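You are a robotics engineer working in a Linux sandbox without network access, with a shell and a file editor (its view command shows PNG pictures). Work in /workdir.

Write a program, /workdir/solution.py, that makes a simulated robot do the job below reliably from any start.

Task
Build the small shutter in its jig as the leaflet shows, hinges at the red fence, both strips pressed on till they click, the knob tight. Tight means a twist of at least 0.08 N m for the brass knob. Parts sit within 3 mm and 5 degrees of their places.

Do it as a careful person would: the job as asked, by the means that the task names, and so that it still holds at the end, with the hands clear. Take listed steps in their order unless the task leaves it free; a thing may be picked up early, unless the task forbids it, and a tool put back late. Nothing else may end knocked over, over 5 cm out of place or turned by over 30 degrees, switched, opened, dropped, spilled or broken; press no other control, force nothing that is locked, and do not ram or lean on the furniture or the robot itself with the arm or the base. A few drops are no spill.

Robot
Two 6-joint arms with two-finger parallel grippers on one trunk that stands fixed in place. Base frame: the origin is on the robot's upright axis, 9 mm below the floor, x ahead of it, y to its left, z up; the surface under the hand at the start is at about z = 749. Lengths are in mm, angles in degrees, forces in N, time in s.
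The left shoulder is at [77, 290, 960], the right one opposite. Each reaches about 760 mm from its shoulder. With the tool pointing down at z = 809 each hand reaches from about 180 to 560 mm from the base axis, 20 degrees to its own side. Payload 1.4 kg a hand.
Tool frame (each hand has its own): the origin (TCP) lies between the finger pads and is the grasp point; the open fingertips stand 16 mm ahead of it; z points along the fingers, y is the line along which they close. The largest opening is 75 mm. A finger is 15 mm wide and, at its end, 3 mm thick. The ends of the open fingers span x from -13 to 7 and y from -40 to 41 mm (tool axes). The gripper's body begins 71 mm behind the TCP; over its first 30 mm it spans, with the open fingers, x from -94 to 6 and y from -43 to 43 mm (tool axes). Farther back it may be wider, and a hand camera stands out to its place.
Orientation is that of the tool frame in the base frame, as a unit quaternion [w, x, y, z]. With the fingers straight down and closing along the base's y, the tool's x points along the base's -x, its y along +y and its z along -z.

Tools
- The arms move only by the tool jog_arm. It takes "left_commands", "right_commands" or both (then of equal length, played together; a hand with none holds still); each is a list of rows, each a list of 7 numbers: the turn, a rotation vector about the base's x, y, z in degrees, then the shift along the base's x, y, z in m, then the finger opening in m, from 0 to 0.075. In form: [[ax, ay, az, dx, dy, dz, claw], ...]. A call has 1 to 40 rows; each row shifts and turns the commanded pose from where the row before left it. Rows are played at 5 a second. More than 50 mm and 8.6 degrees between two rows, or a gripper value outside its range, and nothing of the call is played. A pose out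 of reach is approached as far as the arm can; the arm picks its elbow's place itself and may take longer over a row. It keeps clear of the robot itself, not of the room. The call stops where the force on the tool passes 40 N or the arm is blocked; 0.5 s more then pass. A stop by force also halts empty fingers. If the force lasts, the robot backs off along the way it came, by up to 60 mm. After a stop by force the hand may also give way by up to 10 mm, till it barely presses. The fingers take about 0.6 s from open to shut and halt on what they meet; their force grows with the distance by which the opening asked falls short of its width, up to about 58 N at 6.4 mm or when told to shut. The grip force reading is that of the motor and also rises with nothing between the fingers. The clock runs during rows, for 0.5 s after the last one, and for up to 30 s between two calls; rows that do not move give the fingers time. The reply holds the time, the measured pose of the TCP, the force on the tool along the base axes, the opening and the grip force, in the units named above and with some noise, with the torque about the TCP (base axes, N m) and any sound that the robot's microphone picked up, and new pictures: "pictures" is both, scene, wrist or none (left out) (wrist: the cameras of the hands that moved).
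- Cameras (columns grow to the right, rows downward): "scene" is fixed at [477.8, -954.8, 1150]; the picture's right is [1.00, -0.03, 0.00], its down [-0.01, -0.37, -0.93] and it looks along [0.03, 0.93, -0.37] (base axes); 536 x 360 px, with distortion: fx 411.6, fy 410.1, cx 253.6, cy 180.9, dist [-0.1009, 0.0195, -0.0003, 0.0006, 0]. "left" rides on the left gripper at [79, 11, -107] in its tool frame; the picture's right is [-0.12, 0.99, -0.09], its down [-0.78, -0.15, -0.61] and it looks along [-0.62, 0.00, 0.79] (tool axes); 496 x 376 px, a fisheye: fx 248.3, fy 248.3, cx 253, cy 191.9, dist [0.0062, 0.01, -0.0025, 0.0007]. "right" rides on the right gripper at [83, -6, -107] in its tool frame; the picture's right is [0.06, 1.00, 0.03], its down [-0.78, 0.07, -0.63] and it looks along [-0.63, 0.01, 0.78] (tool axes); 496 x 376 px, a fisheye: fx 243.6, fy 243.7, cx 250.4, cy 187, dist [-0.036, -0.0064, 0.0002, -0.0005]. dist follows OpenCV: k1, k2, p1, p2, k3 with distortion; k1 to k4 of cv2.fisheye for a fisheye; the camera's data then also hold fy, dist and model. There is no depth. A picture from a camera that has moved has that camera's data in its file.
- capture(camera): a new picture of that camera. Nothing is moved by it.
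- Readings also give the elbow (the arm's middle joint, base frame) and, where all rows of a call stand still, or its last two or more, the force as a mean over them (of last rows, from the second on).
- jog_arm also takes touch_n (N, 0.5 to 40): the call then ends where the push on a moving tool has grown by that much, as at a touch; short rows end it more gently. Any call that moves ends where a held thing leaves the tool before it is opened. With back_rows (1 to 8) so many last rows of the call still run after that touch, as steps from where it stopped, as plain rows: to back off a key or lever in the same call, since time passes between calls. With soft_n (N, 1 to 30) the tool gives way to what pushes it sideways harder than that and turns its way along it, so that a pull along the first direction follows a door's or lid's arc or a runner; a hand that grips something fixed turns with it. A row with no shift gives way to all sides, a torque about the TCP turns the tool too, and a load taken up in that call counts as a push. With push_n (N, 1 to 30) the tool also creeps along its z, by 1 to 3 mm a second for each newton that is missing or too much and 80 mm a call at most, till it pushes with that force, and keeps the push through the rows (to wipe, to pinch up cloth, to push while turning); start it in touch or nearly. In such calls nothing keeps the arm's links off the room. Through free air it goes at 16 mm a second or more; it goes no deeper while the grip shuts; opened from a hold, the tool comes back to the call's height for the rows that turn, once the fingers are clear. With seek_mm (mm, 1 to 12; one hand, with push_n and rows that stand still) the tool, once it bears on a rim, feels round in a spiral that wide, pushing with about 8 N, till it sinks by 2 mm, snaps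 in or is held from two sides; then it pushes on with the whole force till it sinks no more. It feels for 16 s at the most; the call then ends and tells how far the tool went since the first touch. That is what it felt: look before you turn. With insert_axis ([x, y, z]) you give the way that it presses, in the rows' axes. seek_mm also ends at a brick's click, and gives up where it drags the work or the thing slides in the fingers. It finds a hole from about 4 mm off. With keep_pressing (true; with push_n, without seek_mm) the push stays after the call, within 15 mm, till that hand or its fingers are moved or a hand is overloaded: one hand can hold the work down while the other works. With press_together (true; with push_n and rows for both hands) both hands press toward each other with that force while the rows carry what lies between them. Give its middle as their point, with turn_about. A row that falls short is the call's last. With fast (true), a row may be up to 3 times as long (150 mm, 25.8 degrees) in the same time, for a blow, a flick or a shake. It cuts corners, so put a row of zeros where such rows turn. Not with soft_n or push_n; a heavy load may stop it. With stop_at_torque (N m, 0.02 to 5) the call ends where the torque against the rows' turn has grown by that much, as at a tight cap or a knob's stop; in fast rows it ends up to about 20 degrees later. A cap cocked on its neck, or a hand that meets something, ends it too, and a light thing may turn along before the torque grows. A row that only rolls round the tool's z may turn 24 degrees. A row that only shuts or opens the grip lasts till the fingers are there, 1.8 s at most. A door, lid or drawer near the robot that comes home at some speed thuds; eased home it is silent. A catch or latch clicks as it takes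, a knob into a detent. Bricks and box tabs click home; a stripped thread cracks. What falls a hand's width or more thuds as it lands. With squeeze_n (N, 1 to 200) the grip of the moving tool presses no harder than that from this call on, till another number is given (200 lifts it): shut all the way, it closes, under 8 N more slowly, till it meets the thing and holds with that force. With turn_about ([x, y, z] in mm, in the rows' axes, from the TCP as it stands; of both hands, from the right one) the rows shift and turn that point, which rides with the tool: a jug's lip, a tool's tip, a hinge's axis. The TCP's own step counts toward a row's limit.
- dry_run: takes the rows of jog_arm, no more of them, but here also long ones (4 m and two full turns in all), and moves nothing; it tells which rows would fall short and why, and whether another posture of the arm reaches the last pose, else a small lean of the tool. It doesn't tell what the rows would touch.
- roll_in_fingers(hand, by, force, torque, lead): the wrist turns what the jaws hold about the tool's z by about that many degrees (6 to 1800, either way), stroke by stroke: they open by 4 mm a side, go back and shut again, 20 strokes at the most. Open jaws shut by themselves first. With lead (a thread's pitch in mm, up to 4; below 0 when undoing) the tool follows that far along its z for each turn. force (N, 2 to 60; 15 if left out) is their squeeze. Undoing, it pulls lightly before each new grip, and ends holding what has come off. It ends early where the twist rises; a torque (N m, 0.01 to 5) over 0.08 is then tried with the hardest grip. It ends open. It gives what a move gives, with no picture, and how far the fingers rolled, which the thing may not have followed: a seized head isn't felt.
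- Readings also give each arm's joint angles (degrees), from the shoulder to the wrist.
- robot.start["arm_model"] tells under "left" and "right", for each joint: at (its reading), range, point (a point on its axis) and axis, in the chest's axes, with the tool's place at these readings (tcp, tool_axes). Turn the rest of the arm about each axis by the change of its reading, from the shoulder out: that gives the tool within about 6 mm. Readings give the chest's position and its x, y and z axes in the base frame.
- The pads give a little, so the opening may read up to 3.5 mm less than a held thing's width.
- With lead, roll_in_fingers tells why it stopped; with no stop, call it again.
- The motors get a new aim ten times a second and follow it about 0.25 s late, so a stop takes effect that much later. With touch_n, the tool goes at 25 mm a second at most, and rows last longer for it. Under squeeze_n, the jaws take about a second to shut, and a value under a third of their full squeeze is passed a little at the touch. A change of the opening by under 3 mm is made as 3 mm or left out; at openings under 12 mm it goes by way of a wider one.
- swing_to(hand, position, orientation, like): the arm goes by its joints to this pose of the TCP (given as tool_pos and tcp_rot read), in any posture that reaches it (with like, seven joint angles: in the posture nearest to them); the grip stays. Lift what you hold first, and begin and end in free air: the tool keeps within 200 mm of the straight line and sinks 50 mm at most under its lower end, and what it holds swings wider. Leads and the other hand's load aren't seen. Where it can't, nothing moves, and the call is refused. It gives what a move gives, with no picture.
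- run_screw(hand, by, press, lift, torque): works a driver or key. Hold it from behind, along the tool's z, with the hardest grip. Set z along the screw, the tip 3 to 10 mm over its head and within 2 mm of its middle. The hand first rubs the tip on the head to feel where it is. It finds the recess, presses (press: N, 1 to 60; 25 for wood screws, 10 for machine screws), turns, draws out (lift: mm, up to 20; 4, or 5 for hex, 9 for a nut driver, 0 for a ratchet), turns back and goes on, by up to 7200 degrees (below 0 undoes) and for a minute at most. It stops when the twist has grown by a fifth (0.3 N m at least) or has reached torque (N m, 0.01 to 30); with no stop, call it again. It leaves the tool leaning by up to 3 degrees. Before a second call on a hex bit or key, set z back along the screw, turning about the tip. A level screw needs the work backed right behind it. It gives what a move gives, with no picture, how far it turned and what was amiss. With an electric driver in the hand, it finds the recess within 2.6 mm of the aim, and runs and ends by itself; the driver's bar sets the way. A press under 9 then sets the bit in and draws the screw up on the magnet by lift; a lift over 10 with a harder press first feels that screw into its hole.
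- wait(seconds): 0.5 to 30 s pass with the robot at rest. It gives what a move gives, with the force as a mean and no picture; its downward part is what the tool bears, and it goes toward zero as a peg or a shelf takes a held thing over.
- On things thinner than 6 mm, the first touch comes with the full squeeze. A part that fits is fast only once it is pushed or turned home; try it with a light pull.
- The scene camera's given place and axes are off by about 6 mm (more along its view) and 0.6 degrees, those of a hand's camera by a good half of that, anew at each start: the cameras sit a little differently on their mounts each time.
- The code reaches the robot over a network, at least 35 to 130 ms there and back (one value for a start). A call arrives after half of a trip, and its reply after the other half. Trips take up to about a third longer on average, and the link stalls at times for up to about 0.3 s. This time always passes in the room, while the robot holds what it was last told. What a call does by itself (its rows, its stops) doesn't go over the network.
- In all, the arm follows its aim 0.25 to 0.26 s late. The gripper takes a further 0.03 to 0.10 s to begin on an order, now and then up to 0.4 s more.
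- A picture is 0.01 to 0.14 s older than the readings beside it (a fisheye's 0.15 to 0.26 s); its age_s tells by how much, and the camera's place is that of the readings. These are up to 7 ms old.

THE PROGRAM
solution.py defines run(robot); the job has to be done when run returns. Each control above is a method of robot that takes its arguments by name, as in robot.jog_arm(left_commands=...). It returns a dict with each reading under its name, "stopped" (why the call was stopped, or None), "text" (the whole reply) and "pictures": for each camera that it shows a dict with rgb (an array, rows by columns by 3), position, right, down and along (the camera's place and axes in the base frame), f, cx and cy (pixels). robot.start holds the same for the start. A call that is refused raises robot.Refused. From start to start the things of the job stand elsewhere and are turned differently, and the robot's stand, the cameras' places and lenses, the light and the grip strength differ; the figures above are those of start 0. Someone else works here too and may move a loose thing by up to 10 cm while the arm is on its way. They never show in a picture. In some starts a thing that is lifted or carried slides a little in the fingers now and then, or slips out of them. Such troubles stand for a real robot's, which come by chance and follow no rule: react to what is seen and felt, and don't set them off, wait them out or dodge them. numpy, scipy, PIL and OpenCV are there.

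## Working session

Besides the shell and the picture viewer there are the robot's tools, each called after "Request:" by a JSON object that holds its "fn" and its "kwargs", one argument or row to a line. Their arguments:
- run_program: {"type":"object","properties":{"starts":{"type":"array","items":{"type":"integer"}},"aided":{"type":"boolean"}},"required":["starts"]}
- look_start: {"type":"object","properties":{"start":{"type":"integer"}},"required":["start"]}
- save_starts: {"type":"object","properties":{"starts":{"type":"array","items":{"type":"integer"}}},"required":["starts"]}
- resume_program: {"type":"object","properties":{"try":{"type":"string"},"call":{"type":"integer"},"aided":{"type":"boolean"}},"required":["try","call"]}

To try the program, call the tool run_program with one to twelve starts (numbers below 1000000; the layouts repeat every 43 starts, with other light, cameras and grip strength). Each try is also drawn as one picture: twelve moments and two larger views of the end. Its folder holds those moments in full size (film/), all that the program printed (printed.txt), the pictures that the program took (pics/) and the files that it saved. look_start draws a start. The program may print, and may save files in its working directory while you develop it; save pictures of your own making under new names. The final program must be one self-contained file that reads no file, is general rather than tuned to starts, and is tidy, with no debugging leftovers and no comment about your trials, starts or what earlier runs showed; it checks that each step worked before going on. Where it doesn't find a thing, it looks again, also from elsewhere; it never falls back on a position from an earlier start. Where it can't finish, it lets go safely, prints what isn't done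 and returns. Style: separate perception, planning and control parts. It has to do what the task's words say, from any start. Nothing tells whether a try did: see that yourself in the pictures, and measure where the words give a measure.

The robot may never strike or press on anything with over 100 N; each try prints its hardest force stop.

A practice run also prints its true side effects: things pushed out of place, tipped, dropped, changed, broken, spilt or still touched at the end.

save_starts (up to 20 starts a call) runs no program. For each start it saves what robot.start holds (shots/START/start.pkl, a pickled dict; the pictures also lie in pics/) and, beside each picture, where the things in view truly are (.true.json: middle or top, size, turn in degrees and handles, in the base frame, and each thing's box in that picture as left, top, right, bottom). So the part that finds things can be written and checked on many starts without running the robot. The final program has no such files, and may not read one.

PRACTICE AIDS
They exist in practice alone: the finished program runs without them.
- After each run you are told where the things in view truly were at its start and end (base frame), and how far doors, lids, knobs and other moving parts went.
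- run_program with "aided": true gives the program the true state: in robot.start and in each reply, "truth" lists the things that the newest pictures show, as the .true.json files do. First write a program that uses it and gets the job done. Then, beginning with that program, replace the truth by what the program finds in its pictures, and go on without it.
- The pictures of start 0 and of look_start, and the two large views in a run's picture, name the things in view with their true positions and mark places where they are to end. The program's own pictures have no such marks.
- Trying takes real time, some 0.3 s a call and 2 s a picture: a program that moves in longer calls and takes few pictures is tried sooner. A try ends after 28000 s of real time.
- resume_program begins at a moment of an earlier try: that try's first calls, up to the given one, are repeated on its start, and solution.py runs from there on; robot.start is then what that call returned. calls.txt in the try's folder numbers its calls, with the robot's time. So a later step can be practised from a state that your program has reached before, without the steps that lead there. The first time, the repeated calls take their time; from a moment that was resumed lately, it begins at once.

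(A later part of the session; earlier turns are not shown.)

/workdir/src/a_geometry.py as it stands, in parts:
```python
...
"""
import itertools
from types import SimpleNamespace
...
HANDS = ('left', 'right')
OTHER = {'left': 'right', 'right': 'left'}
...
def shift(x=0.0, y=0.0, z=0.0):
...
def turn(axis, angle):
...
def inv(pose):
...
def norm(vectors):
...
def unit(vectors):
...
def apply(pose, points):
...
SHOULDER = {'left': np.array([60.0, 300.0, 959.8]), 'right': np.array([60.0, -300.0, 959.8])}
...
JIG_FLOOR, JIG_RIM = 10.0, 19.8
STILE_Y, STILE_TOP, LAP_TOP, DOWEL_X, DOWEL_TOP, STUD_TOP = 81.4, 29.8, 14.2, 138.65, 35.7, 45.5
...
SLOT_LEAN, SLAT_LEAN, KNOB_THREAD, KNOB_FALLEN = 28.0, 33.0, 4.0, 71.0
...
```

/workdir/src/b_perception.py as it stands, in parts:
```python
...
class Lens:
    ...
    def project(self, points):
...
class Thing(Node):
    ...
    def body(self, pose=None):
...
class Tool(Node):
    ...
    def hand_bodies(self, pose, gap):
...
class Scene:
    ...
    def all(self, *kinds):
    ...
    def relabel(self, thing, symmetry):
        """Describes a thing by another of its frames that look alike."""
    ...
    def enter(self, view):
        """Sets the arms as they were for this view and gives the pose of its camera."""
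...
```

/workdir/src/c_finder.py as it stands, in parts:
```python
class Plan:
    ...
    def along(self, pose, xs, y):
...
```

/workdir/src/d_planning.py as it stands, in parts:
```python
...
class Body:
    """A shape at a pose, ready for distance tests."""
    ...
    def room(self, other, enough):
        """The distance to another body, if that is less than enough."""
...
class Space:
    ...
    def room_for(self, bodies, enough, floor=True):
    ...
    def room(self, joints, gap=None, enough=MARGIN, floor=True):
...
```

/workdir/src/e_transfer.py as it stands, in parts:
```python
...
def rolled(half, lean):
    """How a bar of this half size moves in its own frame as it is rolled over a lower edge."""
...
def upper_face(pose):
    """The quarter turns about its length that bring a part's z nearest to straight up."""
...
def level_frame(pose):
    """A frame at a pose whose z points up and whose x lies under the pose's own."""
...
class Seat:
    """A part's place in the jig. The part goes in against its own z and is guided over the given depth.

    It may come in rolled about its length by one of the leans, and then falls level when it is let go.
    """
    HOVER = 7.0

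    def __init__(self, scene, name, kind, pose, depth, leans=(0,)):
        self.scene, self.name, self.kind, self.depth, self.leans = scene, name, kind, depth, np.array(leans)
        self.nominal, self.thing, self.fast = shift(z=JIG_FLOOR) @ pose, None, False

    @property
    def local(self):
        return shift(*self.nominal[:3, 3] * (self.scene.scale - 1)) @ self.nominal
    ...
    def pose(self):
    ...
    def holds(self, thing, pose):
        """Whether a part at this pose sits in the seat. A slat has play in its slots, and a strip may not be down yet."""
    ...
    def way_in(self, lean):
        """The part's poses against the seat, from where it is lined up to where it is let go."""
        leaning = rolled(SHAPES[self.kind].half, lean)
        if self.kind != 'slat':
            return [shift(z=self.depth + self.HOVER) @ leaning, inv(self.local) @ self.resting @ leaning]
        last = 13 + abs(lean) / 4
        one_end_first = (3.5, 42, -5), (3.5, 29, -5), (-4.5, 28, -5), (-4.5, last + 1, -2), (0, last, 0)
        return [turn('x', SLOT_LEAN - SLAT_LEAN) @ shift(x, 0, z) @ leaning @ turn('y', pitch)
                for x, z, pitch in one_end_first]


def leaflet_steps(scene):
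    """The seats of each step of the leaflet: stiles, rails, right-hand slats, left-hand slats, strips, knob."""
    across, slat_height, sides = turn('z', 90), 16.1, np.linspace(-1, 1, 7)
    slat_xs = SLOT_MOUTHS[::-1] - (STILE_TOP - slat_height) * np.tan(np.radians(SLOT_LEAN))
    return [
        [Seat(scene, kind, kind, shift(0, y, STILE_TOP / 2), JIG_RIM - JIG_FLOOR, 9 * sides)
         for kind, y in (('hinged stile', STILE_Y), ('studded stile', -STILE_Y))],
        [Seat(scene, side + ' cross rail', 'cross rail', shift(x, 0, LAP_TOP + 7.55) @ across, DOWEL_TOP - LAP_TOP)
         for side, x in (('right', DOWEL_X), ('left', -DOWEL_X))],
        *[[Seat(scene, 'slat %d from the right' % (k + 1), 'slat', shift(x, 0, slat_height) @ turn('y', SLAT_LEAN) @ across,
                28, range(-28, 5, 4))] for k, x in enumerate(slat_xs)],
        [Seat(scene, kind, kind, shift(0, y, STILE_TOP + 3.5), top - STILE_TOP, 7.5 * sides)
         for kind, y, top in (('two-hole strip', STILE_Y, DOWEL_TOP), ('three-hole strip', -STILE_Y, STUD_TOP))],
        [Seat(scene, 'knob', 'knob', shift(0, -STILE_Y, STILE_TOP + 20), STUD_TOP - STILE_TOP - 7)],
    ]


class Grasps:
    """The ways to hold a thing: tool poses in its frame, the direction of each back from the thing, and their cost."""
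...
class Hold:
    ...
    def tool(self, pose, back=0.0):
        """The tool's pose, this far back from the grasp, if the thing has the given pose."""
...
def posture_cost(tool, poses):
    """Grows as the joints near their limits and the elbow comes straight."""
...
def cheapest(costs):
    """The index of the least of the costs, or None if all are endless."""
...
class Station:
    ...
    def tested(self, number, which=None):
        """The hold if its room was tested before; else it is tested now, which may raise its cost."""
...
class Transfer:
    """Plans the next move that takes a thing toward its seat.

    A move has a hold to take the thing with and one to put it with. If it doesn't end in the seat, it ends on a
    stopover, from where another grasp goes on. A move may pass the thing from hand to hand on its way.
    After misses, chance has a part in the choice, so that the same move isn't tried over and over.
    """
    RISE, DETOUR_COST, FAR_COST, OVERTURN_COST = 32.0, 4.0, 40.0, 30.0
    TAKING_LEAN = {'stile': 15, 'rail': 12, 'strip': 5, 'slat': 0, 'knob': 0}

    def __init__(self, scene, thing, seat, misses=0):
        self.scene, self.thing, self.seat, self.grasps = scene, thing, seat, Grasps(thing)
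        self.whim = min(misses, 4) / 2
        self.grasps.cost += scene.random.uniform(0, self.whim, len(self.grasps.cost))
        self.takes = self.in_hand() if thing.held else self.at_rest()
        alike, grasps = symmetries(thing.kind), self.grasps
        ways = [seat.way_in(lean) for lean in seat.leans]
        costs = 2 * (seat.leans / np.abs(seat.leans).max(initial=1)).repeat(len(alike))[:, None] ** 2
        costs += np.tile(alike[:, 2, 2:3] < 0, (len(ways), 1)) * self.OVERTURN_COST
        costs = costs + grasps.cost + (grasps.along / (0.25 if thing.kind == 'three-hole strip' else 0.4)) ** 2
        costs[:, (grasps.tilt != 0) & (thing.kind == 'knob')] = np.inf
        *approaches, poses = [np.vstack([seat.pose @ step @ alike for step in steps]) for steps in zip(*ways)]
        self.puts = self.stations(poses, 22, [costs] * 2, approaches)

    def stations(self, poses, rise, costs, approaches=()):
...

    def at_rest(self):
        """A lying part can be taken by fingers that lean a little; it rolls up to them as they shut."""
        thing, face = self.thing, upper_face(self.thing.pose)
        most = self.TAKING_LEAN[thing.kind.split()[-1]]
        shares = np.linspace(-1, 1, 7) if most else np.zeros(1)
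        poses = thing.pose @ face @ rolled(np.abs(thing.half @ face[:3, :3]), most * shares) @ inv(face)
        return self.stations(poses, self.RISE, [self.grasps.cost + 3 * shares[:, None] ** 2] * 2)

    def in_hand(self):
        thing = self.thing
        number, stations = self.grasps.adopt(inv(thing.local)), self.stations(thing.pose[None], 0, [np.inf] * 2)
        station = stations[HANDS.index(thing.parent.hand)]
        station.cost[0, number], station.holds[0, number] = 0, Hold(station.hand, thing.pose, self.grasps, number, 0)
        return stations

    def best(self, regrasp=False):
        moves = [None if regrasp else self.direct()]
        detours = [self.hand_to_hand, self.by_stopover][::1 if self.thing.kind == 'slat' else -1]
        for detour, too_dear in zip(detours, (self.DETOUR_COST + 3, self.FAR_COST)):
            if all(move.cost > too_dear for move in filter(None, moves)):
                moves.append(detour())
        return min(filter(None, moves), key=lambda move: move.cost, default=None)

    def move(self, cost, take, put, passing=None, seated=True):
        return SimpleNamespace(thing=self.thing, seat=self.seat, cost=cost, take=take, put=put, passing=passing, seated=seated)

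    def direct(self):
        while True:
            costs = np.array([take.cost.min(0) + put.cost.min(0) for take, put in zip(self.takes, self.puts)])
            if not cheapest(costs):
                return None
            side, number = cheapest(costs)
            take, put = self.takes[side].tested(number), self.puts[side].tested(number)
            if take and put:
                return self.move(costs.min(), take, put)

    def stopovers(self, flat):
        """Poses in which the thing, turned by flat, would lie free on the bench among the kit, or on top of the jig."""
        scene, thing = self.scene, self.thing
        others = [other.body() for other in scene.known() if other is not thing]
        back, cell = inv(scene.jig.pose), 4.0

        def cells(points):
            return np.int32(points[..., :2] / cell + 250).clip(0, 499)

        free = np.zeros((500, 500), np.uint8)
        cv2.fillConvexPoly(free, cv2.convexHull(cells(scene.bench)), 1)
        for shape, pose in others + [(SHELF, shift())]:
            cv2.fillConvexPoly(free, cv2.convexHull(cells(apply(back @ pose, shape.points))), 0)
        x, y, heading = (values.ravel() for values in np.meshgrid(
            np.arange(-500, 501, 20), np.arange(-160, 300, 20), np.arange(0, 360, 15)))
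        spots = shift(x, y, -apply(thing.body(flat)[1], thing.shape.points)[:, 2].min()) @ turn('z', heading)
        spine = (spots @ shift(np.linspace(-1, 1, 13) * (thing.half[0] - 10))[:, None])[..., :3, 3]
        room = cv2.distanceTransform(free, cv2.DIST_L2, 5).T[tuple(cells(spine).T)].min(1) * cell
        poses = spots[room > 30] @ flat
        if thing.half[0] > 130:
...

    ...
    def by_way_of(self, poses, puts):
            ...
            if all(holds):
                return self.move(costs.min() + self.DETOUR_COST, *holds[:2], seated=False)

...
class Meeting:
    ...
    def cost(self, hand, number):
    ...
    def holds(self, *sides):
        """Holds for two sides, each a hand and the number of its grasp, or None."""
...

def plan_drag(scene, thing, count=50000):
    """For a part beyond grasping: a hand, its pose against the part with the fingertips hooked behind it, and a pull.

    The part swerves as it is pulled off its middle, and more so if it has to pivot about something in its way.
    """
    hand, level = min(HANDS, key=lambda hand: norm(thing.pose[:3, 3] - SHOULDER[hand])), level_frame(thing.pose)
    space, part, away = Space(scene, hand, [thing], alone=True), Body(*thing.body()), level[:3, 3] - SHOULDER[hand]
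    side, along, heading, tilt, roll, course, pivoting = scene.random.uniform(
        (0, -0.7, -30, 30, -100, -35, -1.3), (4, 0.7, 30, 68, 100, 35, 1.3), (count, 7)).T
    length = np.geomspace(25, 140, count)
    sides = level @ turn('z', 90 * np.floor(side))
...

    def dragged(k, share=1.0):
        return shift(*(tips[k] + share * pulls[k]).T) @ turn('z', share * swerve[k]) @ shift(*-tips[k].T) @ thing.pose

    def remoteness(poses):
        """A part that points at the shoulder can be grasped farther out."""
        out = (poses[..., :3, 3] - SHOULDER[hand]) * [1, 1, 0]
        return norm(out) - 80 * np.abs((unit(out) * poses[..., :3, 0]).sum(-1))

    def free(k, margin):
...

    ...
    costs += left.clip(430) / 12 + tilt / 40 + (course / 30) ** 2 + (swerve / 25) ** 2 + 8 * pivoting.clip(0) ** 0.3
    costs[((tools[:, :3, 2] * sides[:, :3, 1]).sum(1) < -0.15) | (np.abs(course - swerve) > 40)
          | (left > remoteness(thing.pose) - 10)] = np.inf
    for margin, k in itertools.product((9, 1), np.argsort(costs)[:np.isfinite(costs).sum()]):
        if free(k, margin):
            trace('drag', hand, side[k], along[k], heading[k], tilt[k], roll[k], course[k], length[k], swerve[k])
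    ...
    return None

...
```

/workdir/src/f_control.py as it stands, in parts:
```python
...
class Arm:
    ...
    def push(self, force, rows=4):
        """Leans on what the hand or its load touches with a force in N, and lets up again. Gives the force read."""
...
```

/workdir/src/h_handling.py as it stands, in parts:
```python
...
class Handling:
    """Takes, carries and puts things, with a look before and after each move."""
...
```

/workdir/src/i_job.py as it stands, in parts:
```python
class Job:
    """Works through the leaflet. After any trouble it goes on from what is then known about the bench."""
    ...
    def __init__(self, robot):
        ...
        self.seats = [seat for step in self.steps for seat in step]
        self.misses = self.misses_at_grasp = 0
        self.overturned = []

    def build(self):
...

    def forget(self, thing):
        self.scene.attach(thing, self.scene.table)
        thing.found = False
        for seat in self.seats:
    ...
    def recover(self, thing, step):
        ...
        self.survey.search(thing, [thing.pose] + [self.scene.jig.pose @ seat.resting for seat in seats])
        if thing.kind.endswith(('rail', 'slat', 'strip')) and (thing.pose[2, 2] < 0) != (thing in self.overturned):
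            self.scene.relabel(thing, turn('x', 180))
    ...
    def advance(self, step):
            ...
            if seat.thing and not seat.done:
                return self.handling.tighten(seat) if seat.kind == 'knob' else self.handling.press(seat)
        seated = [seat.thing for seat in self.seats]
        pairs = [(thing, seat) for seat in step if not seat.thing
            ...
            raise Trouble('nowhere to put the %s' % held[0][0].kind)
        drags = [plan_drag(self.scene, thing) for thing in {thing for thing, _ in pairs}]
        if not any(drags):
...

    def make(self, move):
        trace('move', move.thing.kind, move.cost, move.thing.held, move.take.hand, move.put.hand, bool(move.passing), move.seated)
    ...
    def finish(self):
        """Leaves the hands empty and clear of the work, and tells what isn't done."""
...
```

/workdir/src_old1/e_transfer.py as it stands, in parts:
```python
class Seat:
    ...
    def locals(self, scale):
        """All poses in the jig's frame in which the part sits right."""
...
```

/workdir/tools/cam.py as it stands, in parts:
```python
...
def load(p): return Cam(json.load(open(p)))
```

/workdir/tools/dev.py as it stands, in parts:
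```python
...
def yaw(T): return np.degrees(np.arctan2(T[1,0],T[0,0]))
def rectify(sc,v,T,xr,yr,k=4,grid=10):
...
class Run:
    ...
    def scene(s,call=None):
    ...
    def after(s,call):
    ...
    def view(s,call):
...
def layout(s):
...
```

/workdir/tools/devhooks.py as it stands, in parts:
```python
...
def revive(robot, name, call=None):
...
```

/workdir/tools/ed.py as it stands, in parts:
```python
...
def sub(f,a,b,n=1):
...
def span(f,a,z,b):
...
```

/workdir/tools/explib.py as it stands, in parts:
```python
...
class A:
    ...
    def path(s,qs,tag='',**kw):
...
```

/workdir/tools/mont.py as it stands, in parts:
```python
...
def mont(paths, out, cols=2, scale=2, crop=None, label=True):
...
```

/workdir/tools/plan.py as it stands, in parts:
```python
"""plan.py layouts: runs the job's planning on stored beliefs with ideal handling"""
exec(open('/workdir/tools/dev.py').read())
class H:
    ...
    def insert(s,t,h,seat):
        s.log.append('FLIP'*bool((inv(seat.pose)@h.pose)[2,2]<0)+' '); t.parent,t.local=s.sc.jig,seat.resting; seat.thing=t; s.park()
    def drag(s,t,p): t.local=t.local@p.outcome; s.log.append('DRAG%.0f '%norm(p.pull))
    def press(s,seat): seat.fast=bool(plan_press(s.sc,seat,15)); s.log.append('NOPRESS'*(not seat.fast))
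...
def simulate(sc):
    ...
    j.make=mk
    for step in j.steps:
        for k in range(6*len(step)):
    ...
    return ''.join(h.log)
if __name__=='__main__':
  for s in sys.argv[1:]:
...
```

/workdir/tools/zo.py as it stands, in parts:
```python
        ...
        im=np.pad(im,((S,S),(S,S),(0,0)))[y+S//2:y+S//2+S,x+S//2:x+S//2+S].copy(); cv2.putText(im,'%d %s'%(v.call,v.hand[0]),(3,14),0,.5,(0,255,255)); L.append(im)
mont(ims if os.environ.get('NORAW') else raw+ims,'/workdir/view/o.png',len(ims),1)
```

```bash
cd /workdir && cat > /tmp/t.py <<'EOF'
exec(open('/workdir/tools/dev.py').read())
import inspect
sc=pickle.load(open('/tmp/s27.pkl','rb')); th=[t for t in sc.all('rail') if t.parent is not sc.jig][0]; print(th.pose[:3,3],yaw(th.pose),sc.table.pose[2,3])
src=open('/workdir/src/e_transfer.py').read(); src=src[src.index('def plan_drag'):src.index('    for margin, k in itertools.product((9, 1)')]+"    return locals()\n"
exec(src); L=plan_drag(sc,th); globals().update(L)
pc=sum(posture_cost(space.tool, shift(*pulls.T * share) @ shift(z=rise) @ tools) for share in (0, 1) for rise in (-8, 30))
p0=sum(posture_cost(space.tool, shift(z=rise) @ tools) for rise in (-8, 30))
for sd in range(4):
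    m=np.floor(side)==sd; ok=m&np.isfinite(costs)
    print(sd,sides[m][0,:2,1],(m&np.isfinite(p0)).sum(),(m&np.isfinite(pc)).sum(),ok.sum())
    if not ok.any(): continue
    print('  along',np.percentile(along[ok],[0,50,100]),'tilt',np.percentile(tilt[ok],[0,50,100]),'len',np.percentile(length[ok],[0,50,100]),'course',np.percentile(course[ok],[0,50,100]))
    why={}
    for k in np.nonzero(ok)[0]:
        *fingers, palm = [Body(*body) for body in space.tool.hand_bodies(tools[k], 0)]
        w=('palmlow' if palm.low[2] <= space.floor + 14 else 'palmpart' if palm.room(part, 8) < 8 else 'fingerlow' if any(f.low[2]<=space.floor for f in fingers) else 'fingerpart' if any(f.room(part,0)<=-5 for f in fingers)
           else 'partpath' if any(space.room_for([Body(*thing.body(shift(z=1) @ dragged(k, s)))], 8, floor=False)<s-1 for s in np.linspace(1,0,7)) else 'ok' if free(k,1) else 'armpath')
        why[w]=why.get(w,0)+1
    print('  ',why)
EOF
timeout 500 python3 /tmp/t.py; python3 tools/ev.py 036_start27 | cut -c1-600; grep "drag" runs/036_start27/trace.txt
```

```text
[660.58 -13.46 745.86] 84.94010086114389 738.1871791403229
0 [-1.    0.09] 10846 6063 0
1 [-0.09 -1.  ] 11817 10186 0
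2 [ 1.   -0.09] 6318 6285 4228
  along [-0.7   0.17  0.7 ] tilt [30.06 57.4  67.99] len [ 25.    52.2  139.91] course [-34.98  -3.08  34.97]
   {'palmlow': 2896, 'partpath': 1216, 'palmpart': 116}
3 [0.09 1.  ] 2236 2220 1435
  along [0. 0. 0.] tilt [48.59 63.   68.  ] len [ 25.02  58.7  139.88] course [-30.02   4.44  34.35]
   {'palmlow': 1403, 'armpath': 26, 'palmpart': 4, 'partpath': 2}
== 036_start27 151 dragged [-32.38 21.56 -0] [-31.51 19.87 0.58] [-0.5, -0.2, 3.1]; 161 ?rail 4 [649 33 747] [-0 0 1]; 161 rail is out of reach**; 169 dragged [-23.76 10.45 -0] [-20.92 10.41 2.76] [3.3, -0.9, 2.8]; 178 ?rail 4 [648 35 747] [-0.01 0.02 1]; 180 out of reach of the left arm; 436 slat 6 didn't go in; 732 tightened right 31 0.03 46 44 [-0.02 -0.02 0.01 0.02 0.22 0.23 0.3 0.25]
140|290 drag left 2.32 -0.66 -26.61 55.57 53.78 -21.31 38.90 16.05
151|319 !dragged [-32.38  21.56  -0.  ] [-31.51  19.87   0.58] [-0.5, -0.2, 3.1]
161|342 drag left 2.82 -0.69 7.68 44.76 -57.97 -16.04 25.96 22.80
169|390 !dragged [-23.76  10.45  -0.  ] [-20.92  10.41   2.76] [3.3, -0.9, 2.8]
```

```bash
cd /workdir && cat > /tmp/e.py <<'EOF'
import sys; sys.path.insert(0,'tools')
from ed import *
sub('e','''def plan_drag(scene, thing, count=50000):
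    """For a part beyond grasping: a hand, its pose against the part with the fingertips hooked behind it, and a pull.
''','''def plan_drag(scene, thing, hand, count=50000):
    """For a part beyond grasping: the hand's pose against the part with the fingertips hooked behind it, and a pull.
''')
sub('e',"""    hand, level = min(HANDS, key=lambda hand: norm(thing.pose[:3, 3] - SHOULDER[hand])), level_frame(thing.pose)
""","""    level = level_frame(thing.pose)
""")
sub('i',"drags = [plan_drag(self.scene, thing) for thing in {thing for thing, _ in pairs}]","drags = [plan_drag(self.scene, thing, hand) for thing in dict(pairs) for hand in HANDS]")
sub('e','''    It may come in rolled about its length by one of the leans, and then falls level when it is let go.
''','''    It may come in rolled about its length by one of the leans, and then falls level when it is let go.
    A slat's seat may have a relay: another slot of the same step, where one hand can leave the slat for the other.
''')
sub('e',"self.nominal, self.thing, self.fast = shift(z=JIG_FLOOR) @ pose, None, False","self.nominal, self.thing, self.fast, self.relay = shift(z=JIG_FLOOR) @ pose, None, False, None")
sub('e','''    return [
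        [Seat(scene, kind, kind, shift(0, y, STILE_TOP / 2)''','''    slots = [Seat(scene, 'slat %d from the right' % (k + 1), 'slat', shift(x, 0, slat_height) @ turn('y', SLAT_LEAN) @ across,
                  28, range(-28, 5, 4)) for k, x in enumerate(slat_xs)]
    for *firsts, last in (slots[:4], slots[4:]):
        for seat in firsts:
            seat.relay = copy.copy(last)
    return [
        [Seat(scene, kind, kind, shift(0, y, STILE_TOP / 2)''')
sub('e','''        *[[Seat(scene, 'slat %d from the right' % (k + 1), 'slat', shift(x, 0, slat_height) @ turn('y', SLAT_LEAN) @ across,
                28, range(-28, 5, 4))] for k, x in enumerate(slat_xs)],
''','''        *[[seat] for seat in slots],
''')
sub('e',"RISE, DETOUR_COST, FAR_COST, OVERTURN_COST = 32.0, 4.0, 40.0, 30.0","RISE, DETOUR_COST, FAR_COST, OVERTURN_COST = 32.0, 4.0, 40.0, 60.0")
sub('e',"self.takes = self.in_hand() if thing.held else self.at_rest()","self.takes = self.in_hand() if thing.held else self.at_rest(thing.pose)")
sub('e',"self.scene, self.thing, self.seat, self.grasps = scene, thing, seat, Grasps(thing)\n        self.whim = min(misses, 4) / 2","self.scene, self.thing, self.seat, self.grasps = scene, thing, seat, Grasps(thing)\n        self.misses, self.whim = misses, min(misses, 4) / 2")
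span('e','    def at_rest(self):','    def in_hand(self):','''    def at_rest(self, pose):
        """A lying part can be taken by fingers that lean a little; it rolls up to them as they shut."""
        thing, face = self.thing, upper_face(pose)
        most = self.TAKING_LEAN[thing.kind.split()[-1]]
        shares = np.linspace(-1, 1, 7) if most else np.zeros(1)
        poses = pose @ face @ rolled(np.abs(thing.half @ face[:3, :3]), most * shares) @ inv(face)
        return self.stations(poses, self.RISE, [self.grasps.cost + 3 * shares[:, None] ** 2] * 2)

''')
span('e','    def best(self, regrasp=False):','    def move(self','''    def best(self, regrasp=False):
        moves = [None if regrasp else self.direct()]
        detours = [self.by_stopover, self.hand_to_hand]
        if self.thing.kind == 'slat':
            detours = [self.by_relay] * bool(self.seat.relay and not regrasp) + detours[::-1]
        for detour, too_dear in zip(detours, (self.DETOUR_COST + 3, self.FAR_COST, self.FAR_COST + self.OVERTURN_COST)):
            if all(move.cost > too_dear for move in filter(None, moves)):
                moves.append(detour())
        return min(filter(None, moves), key=lambda move: move.cost, default=None)

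''')
sub('e','''    def stopovers(self, flat):''','''    def by_relay(self):
        first = Transfer(self.scene, self.thing, self.seat.relay, self.misses).direct()
        second = self.direct(self.at_rest(self.seat.relay.pose))
        if first and second:
            first.cost += second.cost + self.DETOUR_COST
        return second and first

    def stopovers(self, flat):''')
span('e','    def direct(self):','    def by_relay','''    def direct(self, takes=None):
        takes = takes or self.takes
        while True:
            costs = np.array([take.cost.min(0) + put.cost.min(0) for take, put in zip(takes, self.puts)])
            if not cheapest(costs):
                return None
            side, number = cheapest(costs)
            take, put = takes[side].tested(number), self.puts[side].tested(number)
            if take and put:
                return self.move(costs.min(), take, put)

''')
sub('a',"import itertools","import copy\nimport itertools")
EOF
cat tools/ed.py; head -20 src/a_geometry.py; python3 /tmp/e.py && grep -n "def in_hand\|def move\|def by_relay" src/e_transfer.py; (timeout 500 python3 tools/plan.py 34 33 0 12 7 31 2>&1 | tail -8 & cat > /tmp/t.py <<'EOF'
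import sys; A=sys.argv[1:]; sys.argv=sys.argv[:1]
exec(open('/workdir/tools/plan.py').read().split("if __name__")[0].replace("for step in j.steps:","for step in j.steps[:2]:"))
for s in A:
  for seed in range(4):
    sc=layout(int(s)); sc.random=np.random.default_rng(seed); t0=time.time(); print(s,simulate(sc),round(time.time()-t0),flush=True)
EOF
timeout 500 python3 /tmp/t.py 27 35; wait)
```

```text
import glob
def sub(f,a,b,n=1):
    p=glob.glob(f'/workdir/src/{f}_*.py')[0]; s=open(p).read(); assert s.count(a)>=1,('missing',a[:60]); assert n!=1 or s.count(a)==1,('multi',a[:60]); open(p,'w').write(s.replace(a,b))
def span(f,a,z,b):
    p=glob.glob(f'/workdir/src/{f}_*.py')[0]; s=open(p).read(); assert s.count(a)==1,('count',s.count(a),a); i=s.index(a); j=s.index(z,i+len(a)) if z else len(s); open(p,'w').write(s[:i]+b+s[j:])
"""Builds the small shutter in its jig: stiles, cross rails, slats, strips, knob.

Parts of this file: geometry, perception, planning, control, and the job itself.
Lengths are in mm and angles in degrees. A pose is a 4 x 4 matrix, a twist is a shift and a rotation vector.
"""
import itertools
from types import SimpleNamespace

import cv2
import numpy as np
from scipy.spatial import ConvexHull
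from scipy.spatial.transform import Rotation

HANDS = ('left', 'right')
OTHER = {'left': 'right', 'right': 'left'}
OPEN = 75.0

# ======================================================================================================================
# Geometry: poses, the arms' kinematics and the shapes of things
# ======================================================================================================================
247:    def in_hand(self):
264:    def move(self, cost, take, put, passing=None, seated=True):
278:    def by_relay(self):
27 kn17_st1 hi3 cr4 DRAG40 !!!!!!!DRAG27 cr18 FAILED 53
27 kn17_st1 hi3 cr4 DRAG25 DRAG25 cr14>  15
27 kn17_st1 hi3 cr4 DRAG29 DRAG27 cr13>  16
27 kn17_st1 hi3 cr4 DRAG27 DRAG25 cr13>  16
34 hi2[OUT j[10. 36. 37.] r[6, 13, 16]] st4[OUT j[11. 37. 36.] r[6, 16, 16]] cr1 cr9_cr2 sl11 sl3 sl15 sl2 sl15 sl2 sl7_sl2 sl5 sl4 sl3 sl3 tw1 th4 kn1 stroke14 30s
33 hi1 st2 cr2 cr13_cr1 sl1 sl1 sl2 sl4 sl11 sl1 sl11 sl1 sl10 sl7 tw1 th2 kn2 stroke31 22s
0 kn7_hi4 st12_st5 cr1 cr6 sl8 sl1 sl9 sl1 sl9 sl1 sl5 sl4 sl3 sl2 sl2 th1 tw3 kn1 stroke31 18s
12 kn9_st7_st2 hi11_hi5 cr1 cr13_cr1 sl10 sl1 sl10 sl1 sl7 sl5 sl4 sl3 sl3 sl2 th5 tw11 kn1 stroke31 15s
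7 hi1 st1 cr1 cr10_cr1 sl2 sl2 sl2 sl7 sl7 sl4 sl4 sl3 tw1 th1 kn1 stroke26 24s
31 st1 hi6_hi1 cr1 cr7 sl3 sl8 sl1 sl4 sl4 sl3 sl2 sl2 sl2 tw1 th1 kn6_kn1 stroke32 18s
35 kn8_st8_st3 hi16_hi5 DRAG85 cr3 !!!DRAG25 cr15>  51
35 kn8_st8_st3 hi16_hi5 DRAG78 cr3 !!DRAG26 cr16>  38
35 kn8_st8_st3 hi16_hi5 DRAG62 cr4 !!DRAG25 cr16>  60
35 kn8_st8_st3 hi16_hi5 DRAG65 cr4 DRAG26 cr13>  25
```

```bash
cd /workdir && sed -i 's/np.geomspace(25, 140, count)/np.geomspace(18, 140, count)/' src/e_transfer.py; cat > /tmp/t3.py <<'EOF'
import sys; sys.argv=sys.argv[:1]
exec(open('/workdir/tools/plan.py').read().split("if __name__")[0])
def trace(*a):
    if a[0] in('move','moves'): print(*a)
print(simulate(layout(34)))
EOF
(timeout 500 python3 /tmp/t3.py | grep -B1 "slat" | sed 's/np.float64//g' | sed -n 20,36p &  timeout 500 python3 /tmp/t.py 27 35; wait)
```

```text
move slat 12.042061344498368 True left left False True
moves [(15.5), (2.2), (15.5), (31.3), (67.3), (67.3)]
move slat 2.2388847457406134 False right right False True
moves [(0.9)]
move slat 0.9128445586593603 True right right False True
moves [(9.2), (9.2), (25.0), (7.4), (7.5)]
move slat 7.401727236381578 False left left False False
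moves [(6.4)]
move slat 6.354863489304314 True left left False False
moves [(9.2), (9.2), (25.0), (1.8), (11.6)]
move slat 1.791258559182857 False right right False True
moves [(0.9)]
move slat 0.8592368602322239 True right right False True
moves [(4.6), (4.7), (5.1), (5.9)]
move slat 4.632698285371927 False left left False True
moves [(3.7)]
move slat 3.745080059227768 True left left False True
27 kn17_st1 hi3 cr4 DRAG21 DRAG18 !!!!!!!DRAG19  FAILED 69
27 kn17_st1 hi3 cr4 DRAG28 DRAG21 cr14>  15
27 kn17_st1 hi3 cr4 DRAG22 DRAG24 cr13>  15
27 kn17_st1 hi3 cr4 DRAG20 DRAG22 cr14>  15
35 kn8_st8_st3 hi16_hi5 DRAG77 cr3 DRAG19 cr14>  24
35 kn8_st8_st3 hi16_hi5 DRAG69 cr4 DRAG18 cr15>  24
35 kn8_st8_st3 hi16_hi5 DRAG80 cr3 DRAG22 cr14>  23
35 kn8_st8_st3 hi16_hi5 DRAG77 cr4 DRAG21 cr14>  24
```

```bash
cd /workdir && cat > /tmp/e.py <<'EOF'
import sys; sys.path.insert(0,'tools')
from ed import *
sub('e','''        """A part that points at the shoulder can be grasped farther out."""
        out = (poses[..., :3, 3] - SHOULDER[hand]) * [1, 1, 0]
        return norm(out) - 80 * np.abs((unit(out) * poses[..., :3, 0]).sum(-1))
''','''        """A part that points at a shoulder can be grasped farther out."""
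        out = np.array([poses[..., :3, 3] - shoulder for shoulder in SHOULDER.values()]) * [1, 1, 0]
        return (norm(out) - 80 * np.abs((unit(out) * poses[..., :3, 0]).sum(-1))).min(0)
''')
sub('e','''    costs[((tools[:, :3, 2] * sides[:, :3, 1]).sum(1) < -0.15) | (np.abs(course - swerve) > 40)
          | (left > remoteness(thing.pose) - 10)] = np.inf
''','''    pushing = (tools[:, :3, 2] * sides[:, :3, 1]).sum(1) < -0.15
    costs += pushing * (5 + (course / 6) ** 2)
    costs[(np.abs(course - swerve) > 40) | (left > remoteness(thing.pose) - 10)] = np.inf
''')
sub('e',"the hand's pose against the part with the fingertips hooked behind it, and a pull.","the hand's pose against the part with the fingertips behind it, and a pull or push.")
sub('e',"                return self.move(costs.min() + self.DETOUR_COST, *holds[:2], seated=False)","""                toppling = (self.thing.kind == 'slat') * (self.FAR_COST + self.OVERTURN_COST)
                return self.move(costs.min() + self.DETOUR_COST + toppling, *holds[:2], seated=False)""")
EOF
python3 /tmp/e.py; sed -i "s/s.log.append('DRAG%.0f '%norm(p.pull))/s.log.append('DRAG%s%.0f '%(p.hand[0],norm(p.pull)))/" tools/plan.py; (timeout 570 python3 /tmp/t.py 27 35 25 10 & timeout 570 python3 /tmp/t.py 15 23 4 28; wait)
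```

```text
15 hi3 st9_st3 cr10 DRAGl75 cr15>  9
15 hi3 st9_st3 cr10 DRAGl73 cr19>  9
15 hi3 st9_st3 cr10 DRAGl61 DRAGl56 cr16>  10
15 hi3 st9_st3 cr10 DRAGl49 DRAGl50 cr14>  10
23 hi2 st4 cr4 DRAGl123 cr12>  8
23 hi2 st4 cr4 DRAGl139 cr13>  9
23 hi2 st4 cr4 DRAGl138 cr12>  8
23 hi2 st4 cr4 DRAGl138 cr13>  9
4 hi1 st4 cr1 DRAGl65 cr9_cr1  7
4 hi1 st4 cr1 DRAGl135 cr7_cr1  7
4 hi1 st4 cr1 DRAGl100 cr8_cr1  7
4 hi1 st4 cr1 DRAGl118 cr8_cr1  8
27 kn17_st1 hi3 cr4 DRAGl88 DRAGl25 DRAGl21 !DRAGr31 !!!!! FAILED 107
28 kn15_st8_st2 hi21_hi12 cr1 DRAGl47 cr11_cr1  13
28 kn15_st8_st2 hi21_hi12 cr1 DRAGl24 cr15_cr1  12
28 kn15_st8_st2 hi21_hi12 cr1 DRAGl44 cr11_cr1  11
28 kn15_st8_st2 hi21_hi12 cr1 DRAGl78 cr11_cr1  12
27 kn17_st1 hi3 cr4 DRAGl76 DRAGl34 !DRAGl24 DRAGr35 DRAGr61 !!!! FAILED 112
27 kn17_st1 hi3 cr4 DRAGl98 DRAGl29 DRAGr92 cr13  29
27 kn17_st1 hi3 cr4 DRAGl83 DRAGl28 DRAGl20 !!!!!!! FAILED 94
35 kn8_st8_st3 hi16_hi5 DRAGl77 cr3 DRAGl44 DRAGl35 !DRAGl23 !!!!! FAILED 109
35 kn8_st8_st3 hi16_hi5 DRAGl69 cr4 DRAGl43 DRAGr63 cr13>  44
```

```bash
cd /workdir && cat > /tmp/e.py <<'EOF'
import sys; sys.path.insert(0,'tools')
from ed import *
sub('e','''        """A part that points at a shoulder can be grasped farther out."""
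        out = np.array([poses[..., :3, 3] - shoulder for shoulder in SHOULDER.values()]) * [1, 1, 0]
        return (norm(out) - 80 * np.abs((unit(out) * poses[..., :3, 0]).sum(-1))).min(0)
''','''        """A part that points at the shoulder can be grasped farther out."""
        out = (poses[..., :3, 3] - np.where(pushing[:, None], SHOULDER[OTHER[hand]], SHOULDER[hand])) * [1, 1, 0]
        return norm(out) - 100 * np.abs((unit(out) * poses[..., :3, 0]).sum(-1))
''')
sub('e','''    pushing = (tools[:, :3, 2] * sides[:, :3, 1]).sum(1) < -0.15
    costs += pushing * (5 + (course / 6) ** 2)
''','''    costs += pushing * (100 + (course / 6) ** 2 - length / 15)
''')
sub('e','''
    def dragged(k, share=1.0):''','''    pushing = (tools[:, :3, 2] * sides[:, :3, 1]).sum(1) < -0.15

    def dragged(k, share=1.0):''')
sub('e','''    for margin, k in itertools.product((9, 1), np.argsort(costs)[:np.isfinite(costs).sum()]):
        if free(k, margin):''','''    for margin, k in itertools.product((9, 1), np.argsort(costs)[:np.isfinite(costs).sum()]):
        if (margin == 1 or not pushing[k]) and free(k, margin):''')
sub('e',"with the fingertips behind it, and a pull or push.","with the fingertips hooked behind it, and a pull.")
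sub('e',"""about something in its way.
""","""about something in its way.
    If it can't be pulled, it is pushed toward the other hand.
""")
EOF
python3 /tmp/e.py; sed -i 's/range(4)/range(6)/' /tmp/t.py; (timeout 570 python3 /tmp/t.py 27 25 10 & timeout 570 python3 /tmp/t.py 35 15 ; wait)
```

```text
35 kn8_st8_st3 hi16_hi5 DRAGl77 cr3 DRAGl19 cr14>  32
35 kn8_st8_st3 hi16_hi5 DRAGl84 cr4 DRAGl21 cr14>  32
27 kn17_st1 hi3 cr4 DRAGl21 DRAGl18 DRAGl99 DRAGr22 DRAGr40 DRAGl42 DRAGr107 DRAGl20 DRAGl19 cr13 FAILED 80
35 kn8_st8_st3 hi16_hi5 DRAGl80 cr3 DRAGl22 cr14>  32
27 kn17_st1 hi3 cr4 DRAGl28 DRAGl21 cr14>  16
27 kn17_st1 hi3 cr4 DRAGl22 DRAGl24 cr13>  16
35 kn8_st8_st3 hi16_hi5 DRAGl79 cr4 DRAGl21 cr14>  30
27 kn17_st1 hi3 cr4 DRAGl20 DRAGl22 cr14>  17
27 kn17_st1 hi3 cr4 DRAGl24 DRAGl27 cr13>  22
35 kn8_st8_st3 hi16_hi5 DRAGl68 cr4 DRAGl19 cr14>  34
27 kn17_st1 hi3 cr4 DRAGl20 DRAGl18 cr26>  22
25 kn6_hi6 st10_st5 cr1 DRAGl114 cr12_cr10  23
35 kn8_st8_st3 hi16_hi5 DRAGl81 cr3 DRAGl19 cr14>  37
15 hi3 st9_st3 cr10 DRAGl75 cr15>  10
25 kn6_hi6 st10_st5 cr1 DRAGl110 cr12_cr10  23
15 hi3 st9_st3 cr10 DRAGl73 cr19>  11
15 hi3 st9_st3 cr10 DRAGl78 DRAGl32 cr18>  12
25 kn6_hi6 st10_st5 cr1 DRAGl118 cr12_cr10  23
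15 hi3 st9_st3 cr10 DRAGl49 DRAGl50 cr14>  13
15 hi3 st9_st3 cr10 DRAGl103 DRAGl32 cr21>  14
25 kn6_hi6 st10_st5 cr1 DRAGl130 cr12_cr1  23
15 hi3 st9_st3 cr10 DRAGl62 DRAGl29 cr20>  13
25 kn6_hi6 st10_st5 cr1 DRAGl136 cr12_cr10  23
25 kn6_hi6 st10_st5 cr1 DRAGl130 cr12_cr10  23
10 kn7_st6_st1 hi7_hi1 cr3 DRAGl71 cr10  17
10 kn7_st6_st1 hi7_hi1 cr3 DRAGl86 cr10  17
10 kn7_st6_st1 hi7_hi1 cr3 DRAGl70 cr10  16
10 kn7_st6_st1 hi7_hi1 cr3 DRAGl64 cr9  16
10 kn7_st6_st1 hi7_hi1 cr3 DRAGl76 cr9  16
10 kn7_st6_st1 hi7_hi1 cr3 DRAGl97 cr9  16
```

```bash
cd /workdir && cat > /tmp/t4.py <<'EOF'
exec(open('/workdir/tools/dev.py').read())
R=Run('038_start34'); ims=[]; tilt={}
for i,c in enumerate(R.calls):
    for t in c[2].get('truth',[]):
        if 'two' in t['name']: tilt[i+1]=t.get('tilt',0)
for call,h,_ in R.shots:
    if not (455<call<600): continue
    sc=R.after(call); v=R.view(call); t=sc.all('two-hole strip')[0]
    if not t.found: continue
    cam=sc.enter(v)
    for e in (-1,1):
        T=t.pose@shift(e*138.65*sc.scale,0,3.5); p=apply(inv(cam),T[:3,3]); px=sc.lenses[h].project(p[None])[0]
        if norm(p)<260 and 20<px[0]<476 and 20<px[1]<356 and v.clear[int(px[1]),int(px[0])]:
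            im=rectify(sc,v,T,(-22,22),(-22,22),4,5000); cv2.putText(im,'%d %d t%s'%(call,norm(p),tilt.get(call)),(2,12),0,.45,(0,0,255)); ims.append(im)
print(len(ims)); mont(ims[:48],'/workdir/view/o.png',8,1)
EOF
rm -f view/o.png; timeout 500 python3 /tmp/t4.py
```

```text
0Traceback (most recent call last):
  File "/tmp/t4.py", line 15, in <module>
    print(len(ims)); mont(ims[:48],'/workdir/view/o.png',8,1)
                     ~~~~^^^^^^^^^^^^^^^^^^^^^^^^^^^^^^^^^^^^
  File "/workdir/tools/mont.py", line 10, in mont
    h=max(i.shape[0] for i in ims); w=max(i.shape[1] for i in ims)
ValueError: max() iterable argument is empty
```

View /workdir/view/o.png

```text
The path /workdir/view/o.png does not exist. Please provide a valid path.
```

```bash
cd /workdir && sed -i 's/norm(p)<260 and/norm(p)<330 and/; s/ and v.clear\[int(px\[1\]),int(px\[0\])\]//' /tmp/t4.py; timeout 500 python3 /tmp/t4.py
```

```text
14
```

View /workdir/view/o.png

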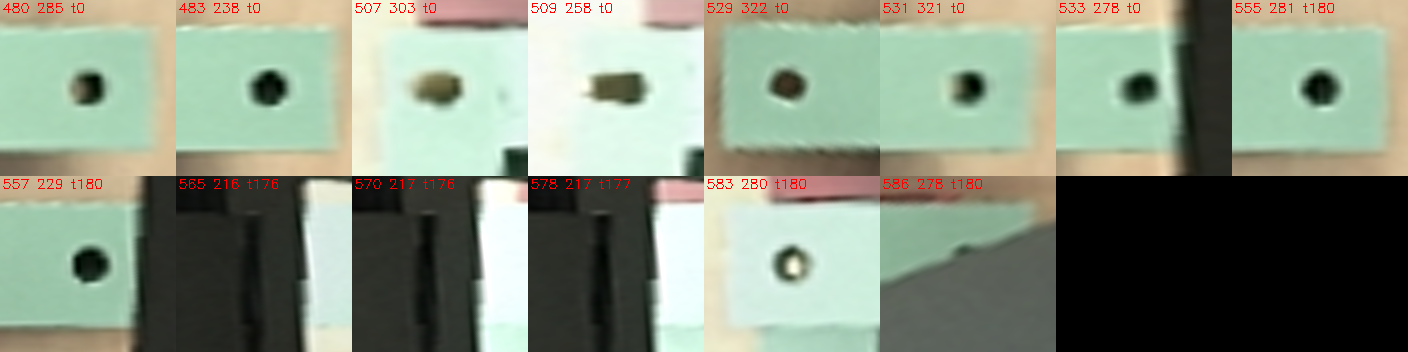

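```bash
cd /workdir && cat tools/devhooks.py; cat tools/build.py; cat exp/sab.py; grep "move two\|move three" runs/038_start33/trace.txt; grep -n "def relabel" -A10 src/b_perception.py
```

```text
# ---- dev only
import pickle as _pk, time as _time, traceback as _tb
np.set_printoptions(precision=2, suppress=True, linewidth=200)
_LOG = SimpleNamespace(lines=[], calls=[], shots=[], snaps={}, scene=None, t=0)
def _fmt(x):
    if isinstance(x, (float, np.floating)): return '%.2f' % x
    return str(x)
def trace(*a):
    s = '%d|%.0f ' % (len(_LOG.calls), _LOG.t) + ' '.join(map(_fmt, a))
    _LOG.lines.append(s)
    if str(a[0]).startswith('!!') or a[0] == '!crash': print(s)
def snap(sc):
    ix = {id(n): k for k, n in enumerate(sc.nodes)}
    nodes = []
    for n in sc.nodes:
        d = {k: v for k, v in vars(n).items() if k not in ('scene', 'parent', 'shape', 'cache', 'block', 'seat', 'palm')}
        d['parent'] = ix.get(id(n.parent)); nodes.append(d)
    return dict(bench=sc.bench, scale=sc.scale, doubt=sc.doubt.astype(np.float32), nodes=nodes, leaflet=sc.all('leaflet')[0].shape.half[0], grey=dict(sc.grey))
class _Rec:
    def __init__(s, robot): s._r = robot; s.start = robot.start; s.Refused = robot.Refused
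    def __getattr__(s, name):
        def call(**kw):
            if _LOG.calls and (_LOG.calls[-1][0] == 'capture' or name == 'capture'): _LOG.snaps[len(_LOG.calls)] = snap(_LOG.scene)
            r = getattr(s._r, name)(**kw)
            _LOG.t = r.get('time_s', _LOG.t)
            _LOG.calls.append((name, kw, {k: v for k, v in r.items() if k != 'pictures'}))
            odd = {k: v for k, v in r.items() if not k.startswith(('left_', 'right_', 'chest', 'time_s', 'text', 'pictures', 'truth')) and v and 'allow a turn' not in k}
            if odd: trace('!reply', name, odd)
            if name == 'capture' and _LOG.scene is not None:
                _LOG.shots.append((len(_LOG.calls), kw['camera'], _LOG.snaps.get(len(_LOG.calls) - 1) or snap(_LOG.scene)))
            return r
        return call
_scene_init = Scene.__init__
def _init(self, start):
    _scene_init(self, start); _LOG.scene = self; _LOG.start = start
Scene.__init__ = _init
_run = run
def run(robot):
    t0 = _time.process_time()
    try:
        _run(_Rec(robot))
    except Exception:
        trace('!crash', ' '.join(_tb.format_exc().strip().split('\n')[-1:])[:200]); open('crash.txt','w').write(_tb.format_exc())
    finally:
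        print('calls', len(_LOG.calls), 'pics', len(_LOG.shots), 'cpu %.0f' % (_time.process_time() - t0))
        open('trace.txt', 'w').write('\n'.join(_LOG.lines) + '\n')
        _pk.dump(dict(start=_LOG.start, calls=_LOG.calls, shots=_LOG.shots, snaps=_LOG.snaps, end=snap(_LOG.scene)), open('log.pkl', 'wb'))

def revive(robot, name, call=None):
    d = _pk.load(open('/workdir/runs/%s/log.pkl' % name, 'rb')); sc = Scene(d['start'])
    d = d['end'] if call is None else d['snaps'][call] if 'snaps' in d else [x for x in d['shots'] if x[0] > call][0][2]
    sc.scale = d['scale']; sc.doubt = _grow(sc,d['doubt'].astype(float)); sc.grey = d['grey']
    for n, f in zip(sc.nodes, d['nodes']):
        vars(n).update(f); n.parent = None if f['parent'] is None else sc.nodes[f['parent']]
        if isinstance(n,Tool): n.local=np.pad(n.local,(0,21-len(n.local)))
    sc.all('leaflet')[0].shape = leaflet_shape(d['leaflet'])
    sc.bench = d.get('bench')
    if sc.bench is None: sc.mark_bench()
    arms = {hand: Arm(robot, sc, hand) for hand in HANDS}
    arms['left'].take(robot.start)
    for a in arms.values(): a.aim = a.tool.joints; a.opening = 0 if any(t.parent is a.tool for t in sc.things) else a.tool.gap
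    keep, sc.calibrate_mount = sc.calibrate_mount, lambda v: None
    robot.start = dict(robot.start, pictures=_pk.load(open('/workdir/runs/%s/log.pkl' % name, 'rb'))['start']['pictures'])
    survey = Survey(sc, arms, robot.start); survey.views = []; sc.calibrate_mount = keep
    return sc, arms, survey

def _grow(sc,P):
    if len(P)<len(sc.doubt):
        for t in sc.tools.values(): P=np.insert(np.insert(P,[t.block.stop-3]*3,0,0),[t.block.stop-3]*3,0,1)
    return P
"""build.py [exp.py|final]"""
import sys,glob,ast,re
src=''.join(open(f).read() for f in sorted(glob.glob('/workdir/src/[a-x]_*.py')))
arg=sys.argv[1] if len(sys.argv)>1 else None
if arg=='final':
    lines=src.split('\n'); drop=set()
    for n in ast.walk(ast.parse(src)):
        if isinstance(n,ast.Expr) and isinstance(n.value,ast.Call) and getattr(n.value.func,'id','')=='trace': drop|=set(range(n.lineno-1,n.end_lineno))
    src='\n'.join(l for k,l in enumerate(lines) if k not in drop)
    assert 'trace' not in src
else:
    if arg: src+='\n\n'+open(arg).read()
    src+=open('/workdir/tools/devhooks.py').read()
compile(src,'solution.py','exec')
open('/workdir/solution.py','w').write(src); print(len(src.split('\n')),'lines')
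# dev experiment: lets go of parts early in a carry, to practise the recovery
_S = SimpleNamespace(armed=None, rng=None, left=None)
_take0, _travel0 = Handling.take, Arm.travel
def _take(self, thing, hold):
    _take0(self, thing, hold)
    if _S.rng is None:
        _S.rng = np.random.default_rng(int(abs(thing.pose[0, 3]) * 1000)); _S.left = dict(stile=[1, .3], rail=[1, .3], slat=[2, .3], strip=[1, .5], knob=[1, .9])
    k = _S.left[thing.kind.split()[-1]]
    if k[0] and _S.rng.random() < k[1]:
        k[0] -= 1; _S.armed = hold.hand, thing.kind
def _travel(self, route, opening=None):
    if not (_S.armed and _S.armed[0] == self.hand and route):
        return _travel0(self, route, opening)
    stops = [self.aim, *route]
    P = [j for pair in zip(stops, stops[1:]) for j in between(self.hand, *pair, 32, 7)][:_S.rng.integers(1, 9)]
    rows = [r for r, _ in self.rows(P + P[-1:] * 4)]
    rows = [r[:6] + [min(OPEN, self.tool.gap + 20) / 1000 if k >= len(rows) - 5 else 0] for k, r in enumerate(rows)]
    self.take(self.robot.jog_arm(**{self.hand + '_commands': rows})); self.aim = self.tool.joints
    self.grip(0); self.grip(0)
    trace('!DROP', _S.armed[1], self.tool.pose[:3, 3].round()); _S.armed = None
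    raise Trouble('dropped')
Handling.take, Arm.travel = _take, _travel
416|920 move two-hole strip 0.94 False right right False True
425|944 move two-hole strip 0.33 True right right False True
457|1010 move three-hole strip 1.90 False right right False True
466|1030 move three-hole strip 0.91 True right right False True
296:    def relabel(self, thing, symmetry):
297-        """Describes a thing by another of its frames that look alike."""
298-        self.relate(thing, adjoint(inv(symmetry)) @ np.eye(len(self.doubt))[thing.block])
299-        thing.local = thing.local @ symmetry
300-
301-    def spread(self, thing, other):
302-        """The standard deviation of a thing's pose against another frame, along the thing's axes."""
303-        relation = adjoint(inv(thing.pose)) @ (thing.twists() - other.twists())
304-        return np.sqrt(np.abs(np.diag(relation @ self.doubt @ relation.T)))
305-
306-    def constrain(self, thing, parent, local, spread):
```

```bash
cd /workdir && cat > /tmp/e.py <<'EOF'
import sys; sys.path.insert(0,'tools')
from ed import *
sub('i',"""        self.misses = self.misses_at_grasp = 0
        self.overturned = []
""","""        self.misses = self.misses_at_grasp = 0
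        self.fallen, self.presses = [], []
""")
sub('i',"""    def forget(self, thing):
""","""    def forget(self, thing):
        self.fallen += [thing] * thing.held
""")
sub('i',"and (thing.pose[2, 2] < 0) != (thing in self.overturned):","and thing.pose[2, 2] < 0:")
sub('i',"else self.handling.press(seat)\n","else self.fasten(seat)\n")
sub('i','''    def make(self, move):''','''    def fasten(self, seat):
        """Presses a strip on. One that won't click is put on anew, and the other way up if it has had a fall."""
        self.presses.append(seat)
        if self.presses.count(seat) % 3:
            return self.handling.press(seat)
        if seat.thing in self.fallen:
            self.scene.relabel(seat.thing, turn('x', 180))
        seat.thing = None

    def make(self, move):''')
EOF
python3 /tmp/e.py; cat >> tools/devhooks.py <<'EOF'

def revived_job(robot, name, call):
    j = Job.__new__(Job); j.robot = robot; j.scene, j.arms, j.survey = revive(robot, name, call); sc = j.scene
    j.handling = Handling(sc, j.arms, j.survey); j.steps = leaflet_steps(sc); j.seats = sum(j.steps, []); j.misses = j.misses_at_grasp = 0; j.fallen, j.presses = [], []
    for s in j.seats:
        for t in sc.all(s.kind):
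            if t.parent is sc.jig and s.holds(t, t.pose): s.thing = t
    return j
def carry_on(job):
    job.survey.find_kit = lambda: None
    try: job.build()
    except Trouble as t: print('Giving up', t)
    job.finish()
EOF
cat > exp/flip.py <<'EOF'
def run(robot):
    job = revived_job(robot, '038_start33', 416); t = job.scene.all('two-hole strip')[0]
    job.scene.relabel(t, turn('x', 180)); job.fallen.append(t)
    job.steps = [job.steps[-2][:1]]
    carry_on(job)
EOF
python3 tools/build.py exp/flip.py
```

```text
2902 lines
```

Request:
{"fn": "resume_program", "kwargs": {
  "try": "038_start33",
  "call": 416,
  "aided": true
}}

```text
start 33: the program ran to its end; ended at 1200 s after 136 calls; force stops 0; side effects: none; picture: runs/039_start33/film.png
truly, at the start (base frame, mm): hinged stile middle [435.0, -421.0, 752.0], turned -11.0 degrees; studded stile middle [366.0, -516.0, 757.0], turned 1.0 degrees; cross rail middle [529.0, 129.0, 741.0], turned -3.0 degrees; cross rail middle [676.0, 52.0, 741.0], turned -92.0 degrees; louver slat middle [419.0, 265.0, 754.0], turned -100.0 degrees; louver slat middle [413.0, 235.0, 754.0], turned -100.0 degrees; louver slat middle [408.0, 204.0, 754.0], turned -100.0 degrees; louver slat middle [402.0, 174.0, 754.0], turned -100.0 degrees; louver slat middle [397.0, 144.0, 754.0], turned -100.0 degrees; louver slat middle [391.0, 113.0, 754.0], turned -100.0 degrees; louver slat middle [386.0, 83.0, 754.0], turned -100.0 degrees; louver slat middle [380.0, 53.0, 754.0], turned -100.0 degrees; two-hole strip middle [425.0, -600.0, 749.0], turned -5.0 degrees; three-hole strip middle [429.0, -658.0, 749.0], turned -2.0 degrees; brass knob middle [581.0, -330.0, 747.0], turned 80.0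 degrees; slat rack middle [400.0, 159.0, 742.0], turned -100.0 degrees
truly, at the end (base frame, mm): hinged stile middle [521.0, -217.0, 762.0], turned -99.0 degrees; studded stile middle [352.0, -190.0, 767.0], turned -99.0 degrees; cross rail middle [456.0, -63.0, 765.0], turned 81.0 degrees; cross rail middle [412.0, -344.0, 765.0], turned -99.0 degrees; louver slat middle [447.0, -132.0, 759.0], turned -99.0 degrees; louver slat middle [451.0, -103.0, 759.0], turned -99.0 degrees; louver slat middle [442.0, -160.0, 759.0], turned -99.0 degrees; louver slat middle [438.0, -189.0, 759.0], turned -99.0 degrees; louver slat middle [433.0, -217.0, 759.0], turned 81.0 degrees; louver slat middle [429.0, -246.0, 759.0], turned 81.0 degrees; louver slat middle [424.0, -274.0, 759.0], turned -99.0 degrees; louver slat middle [420.0, -303.0, 759.0], turned -99.0 degrees; two-hole strip middle [625.0, -154.0, 737.0], turned 66.0 degrees; three-hole strip middle [429.0, -658.0, 749.0], turned -2.0 degrees; brass knob middle [581.0, -330.0, 747.0], turned 80.0 degrees; strip rest middle [427.0, -628.0, 740.0], turned -93.0 degrees
Giving up too many tries at one step
Not done: two-hole strip, three-hole strip, knob.
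calls 136 pics 26 cpu 12
```

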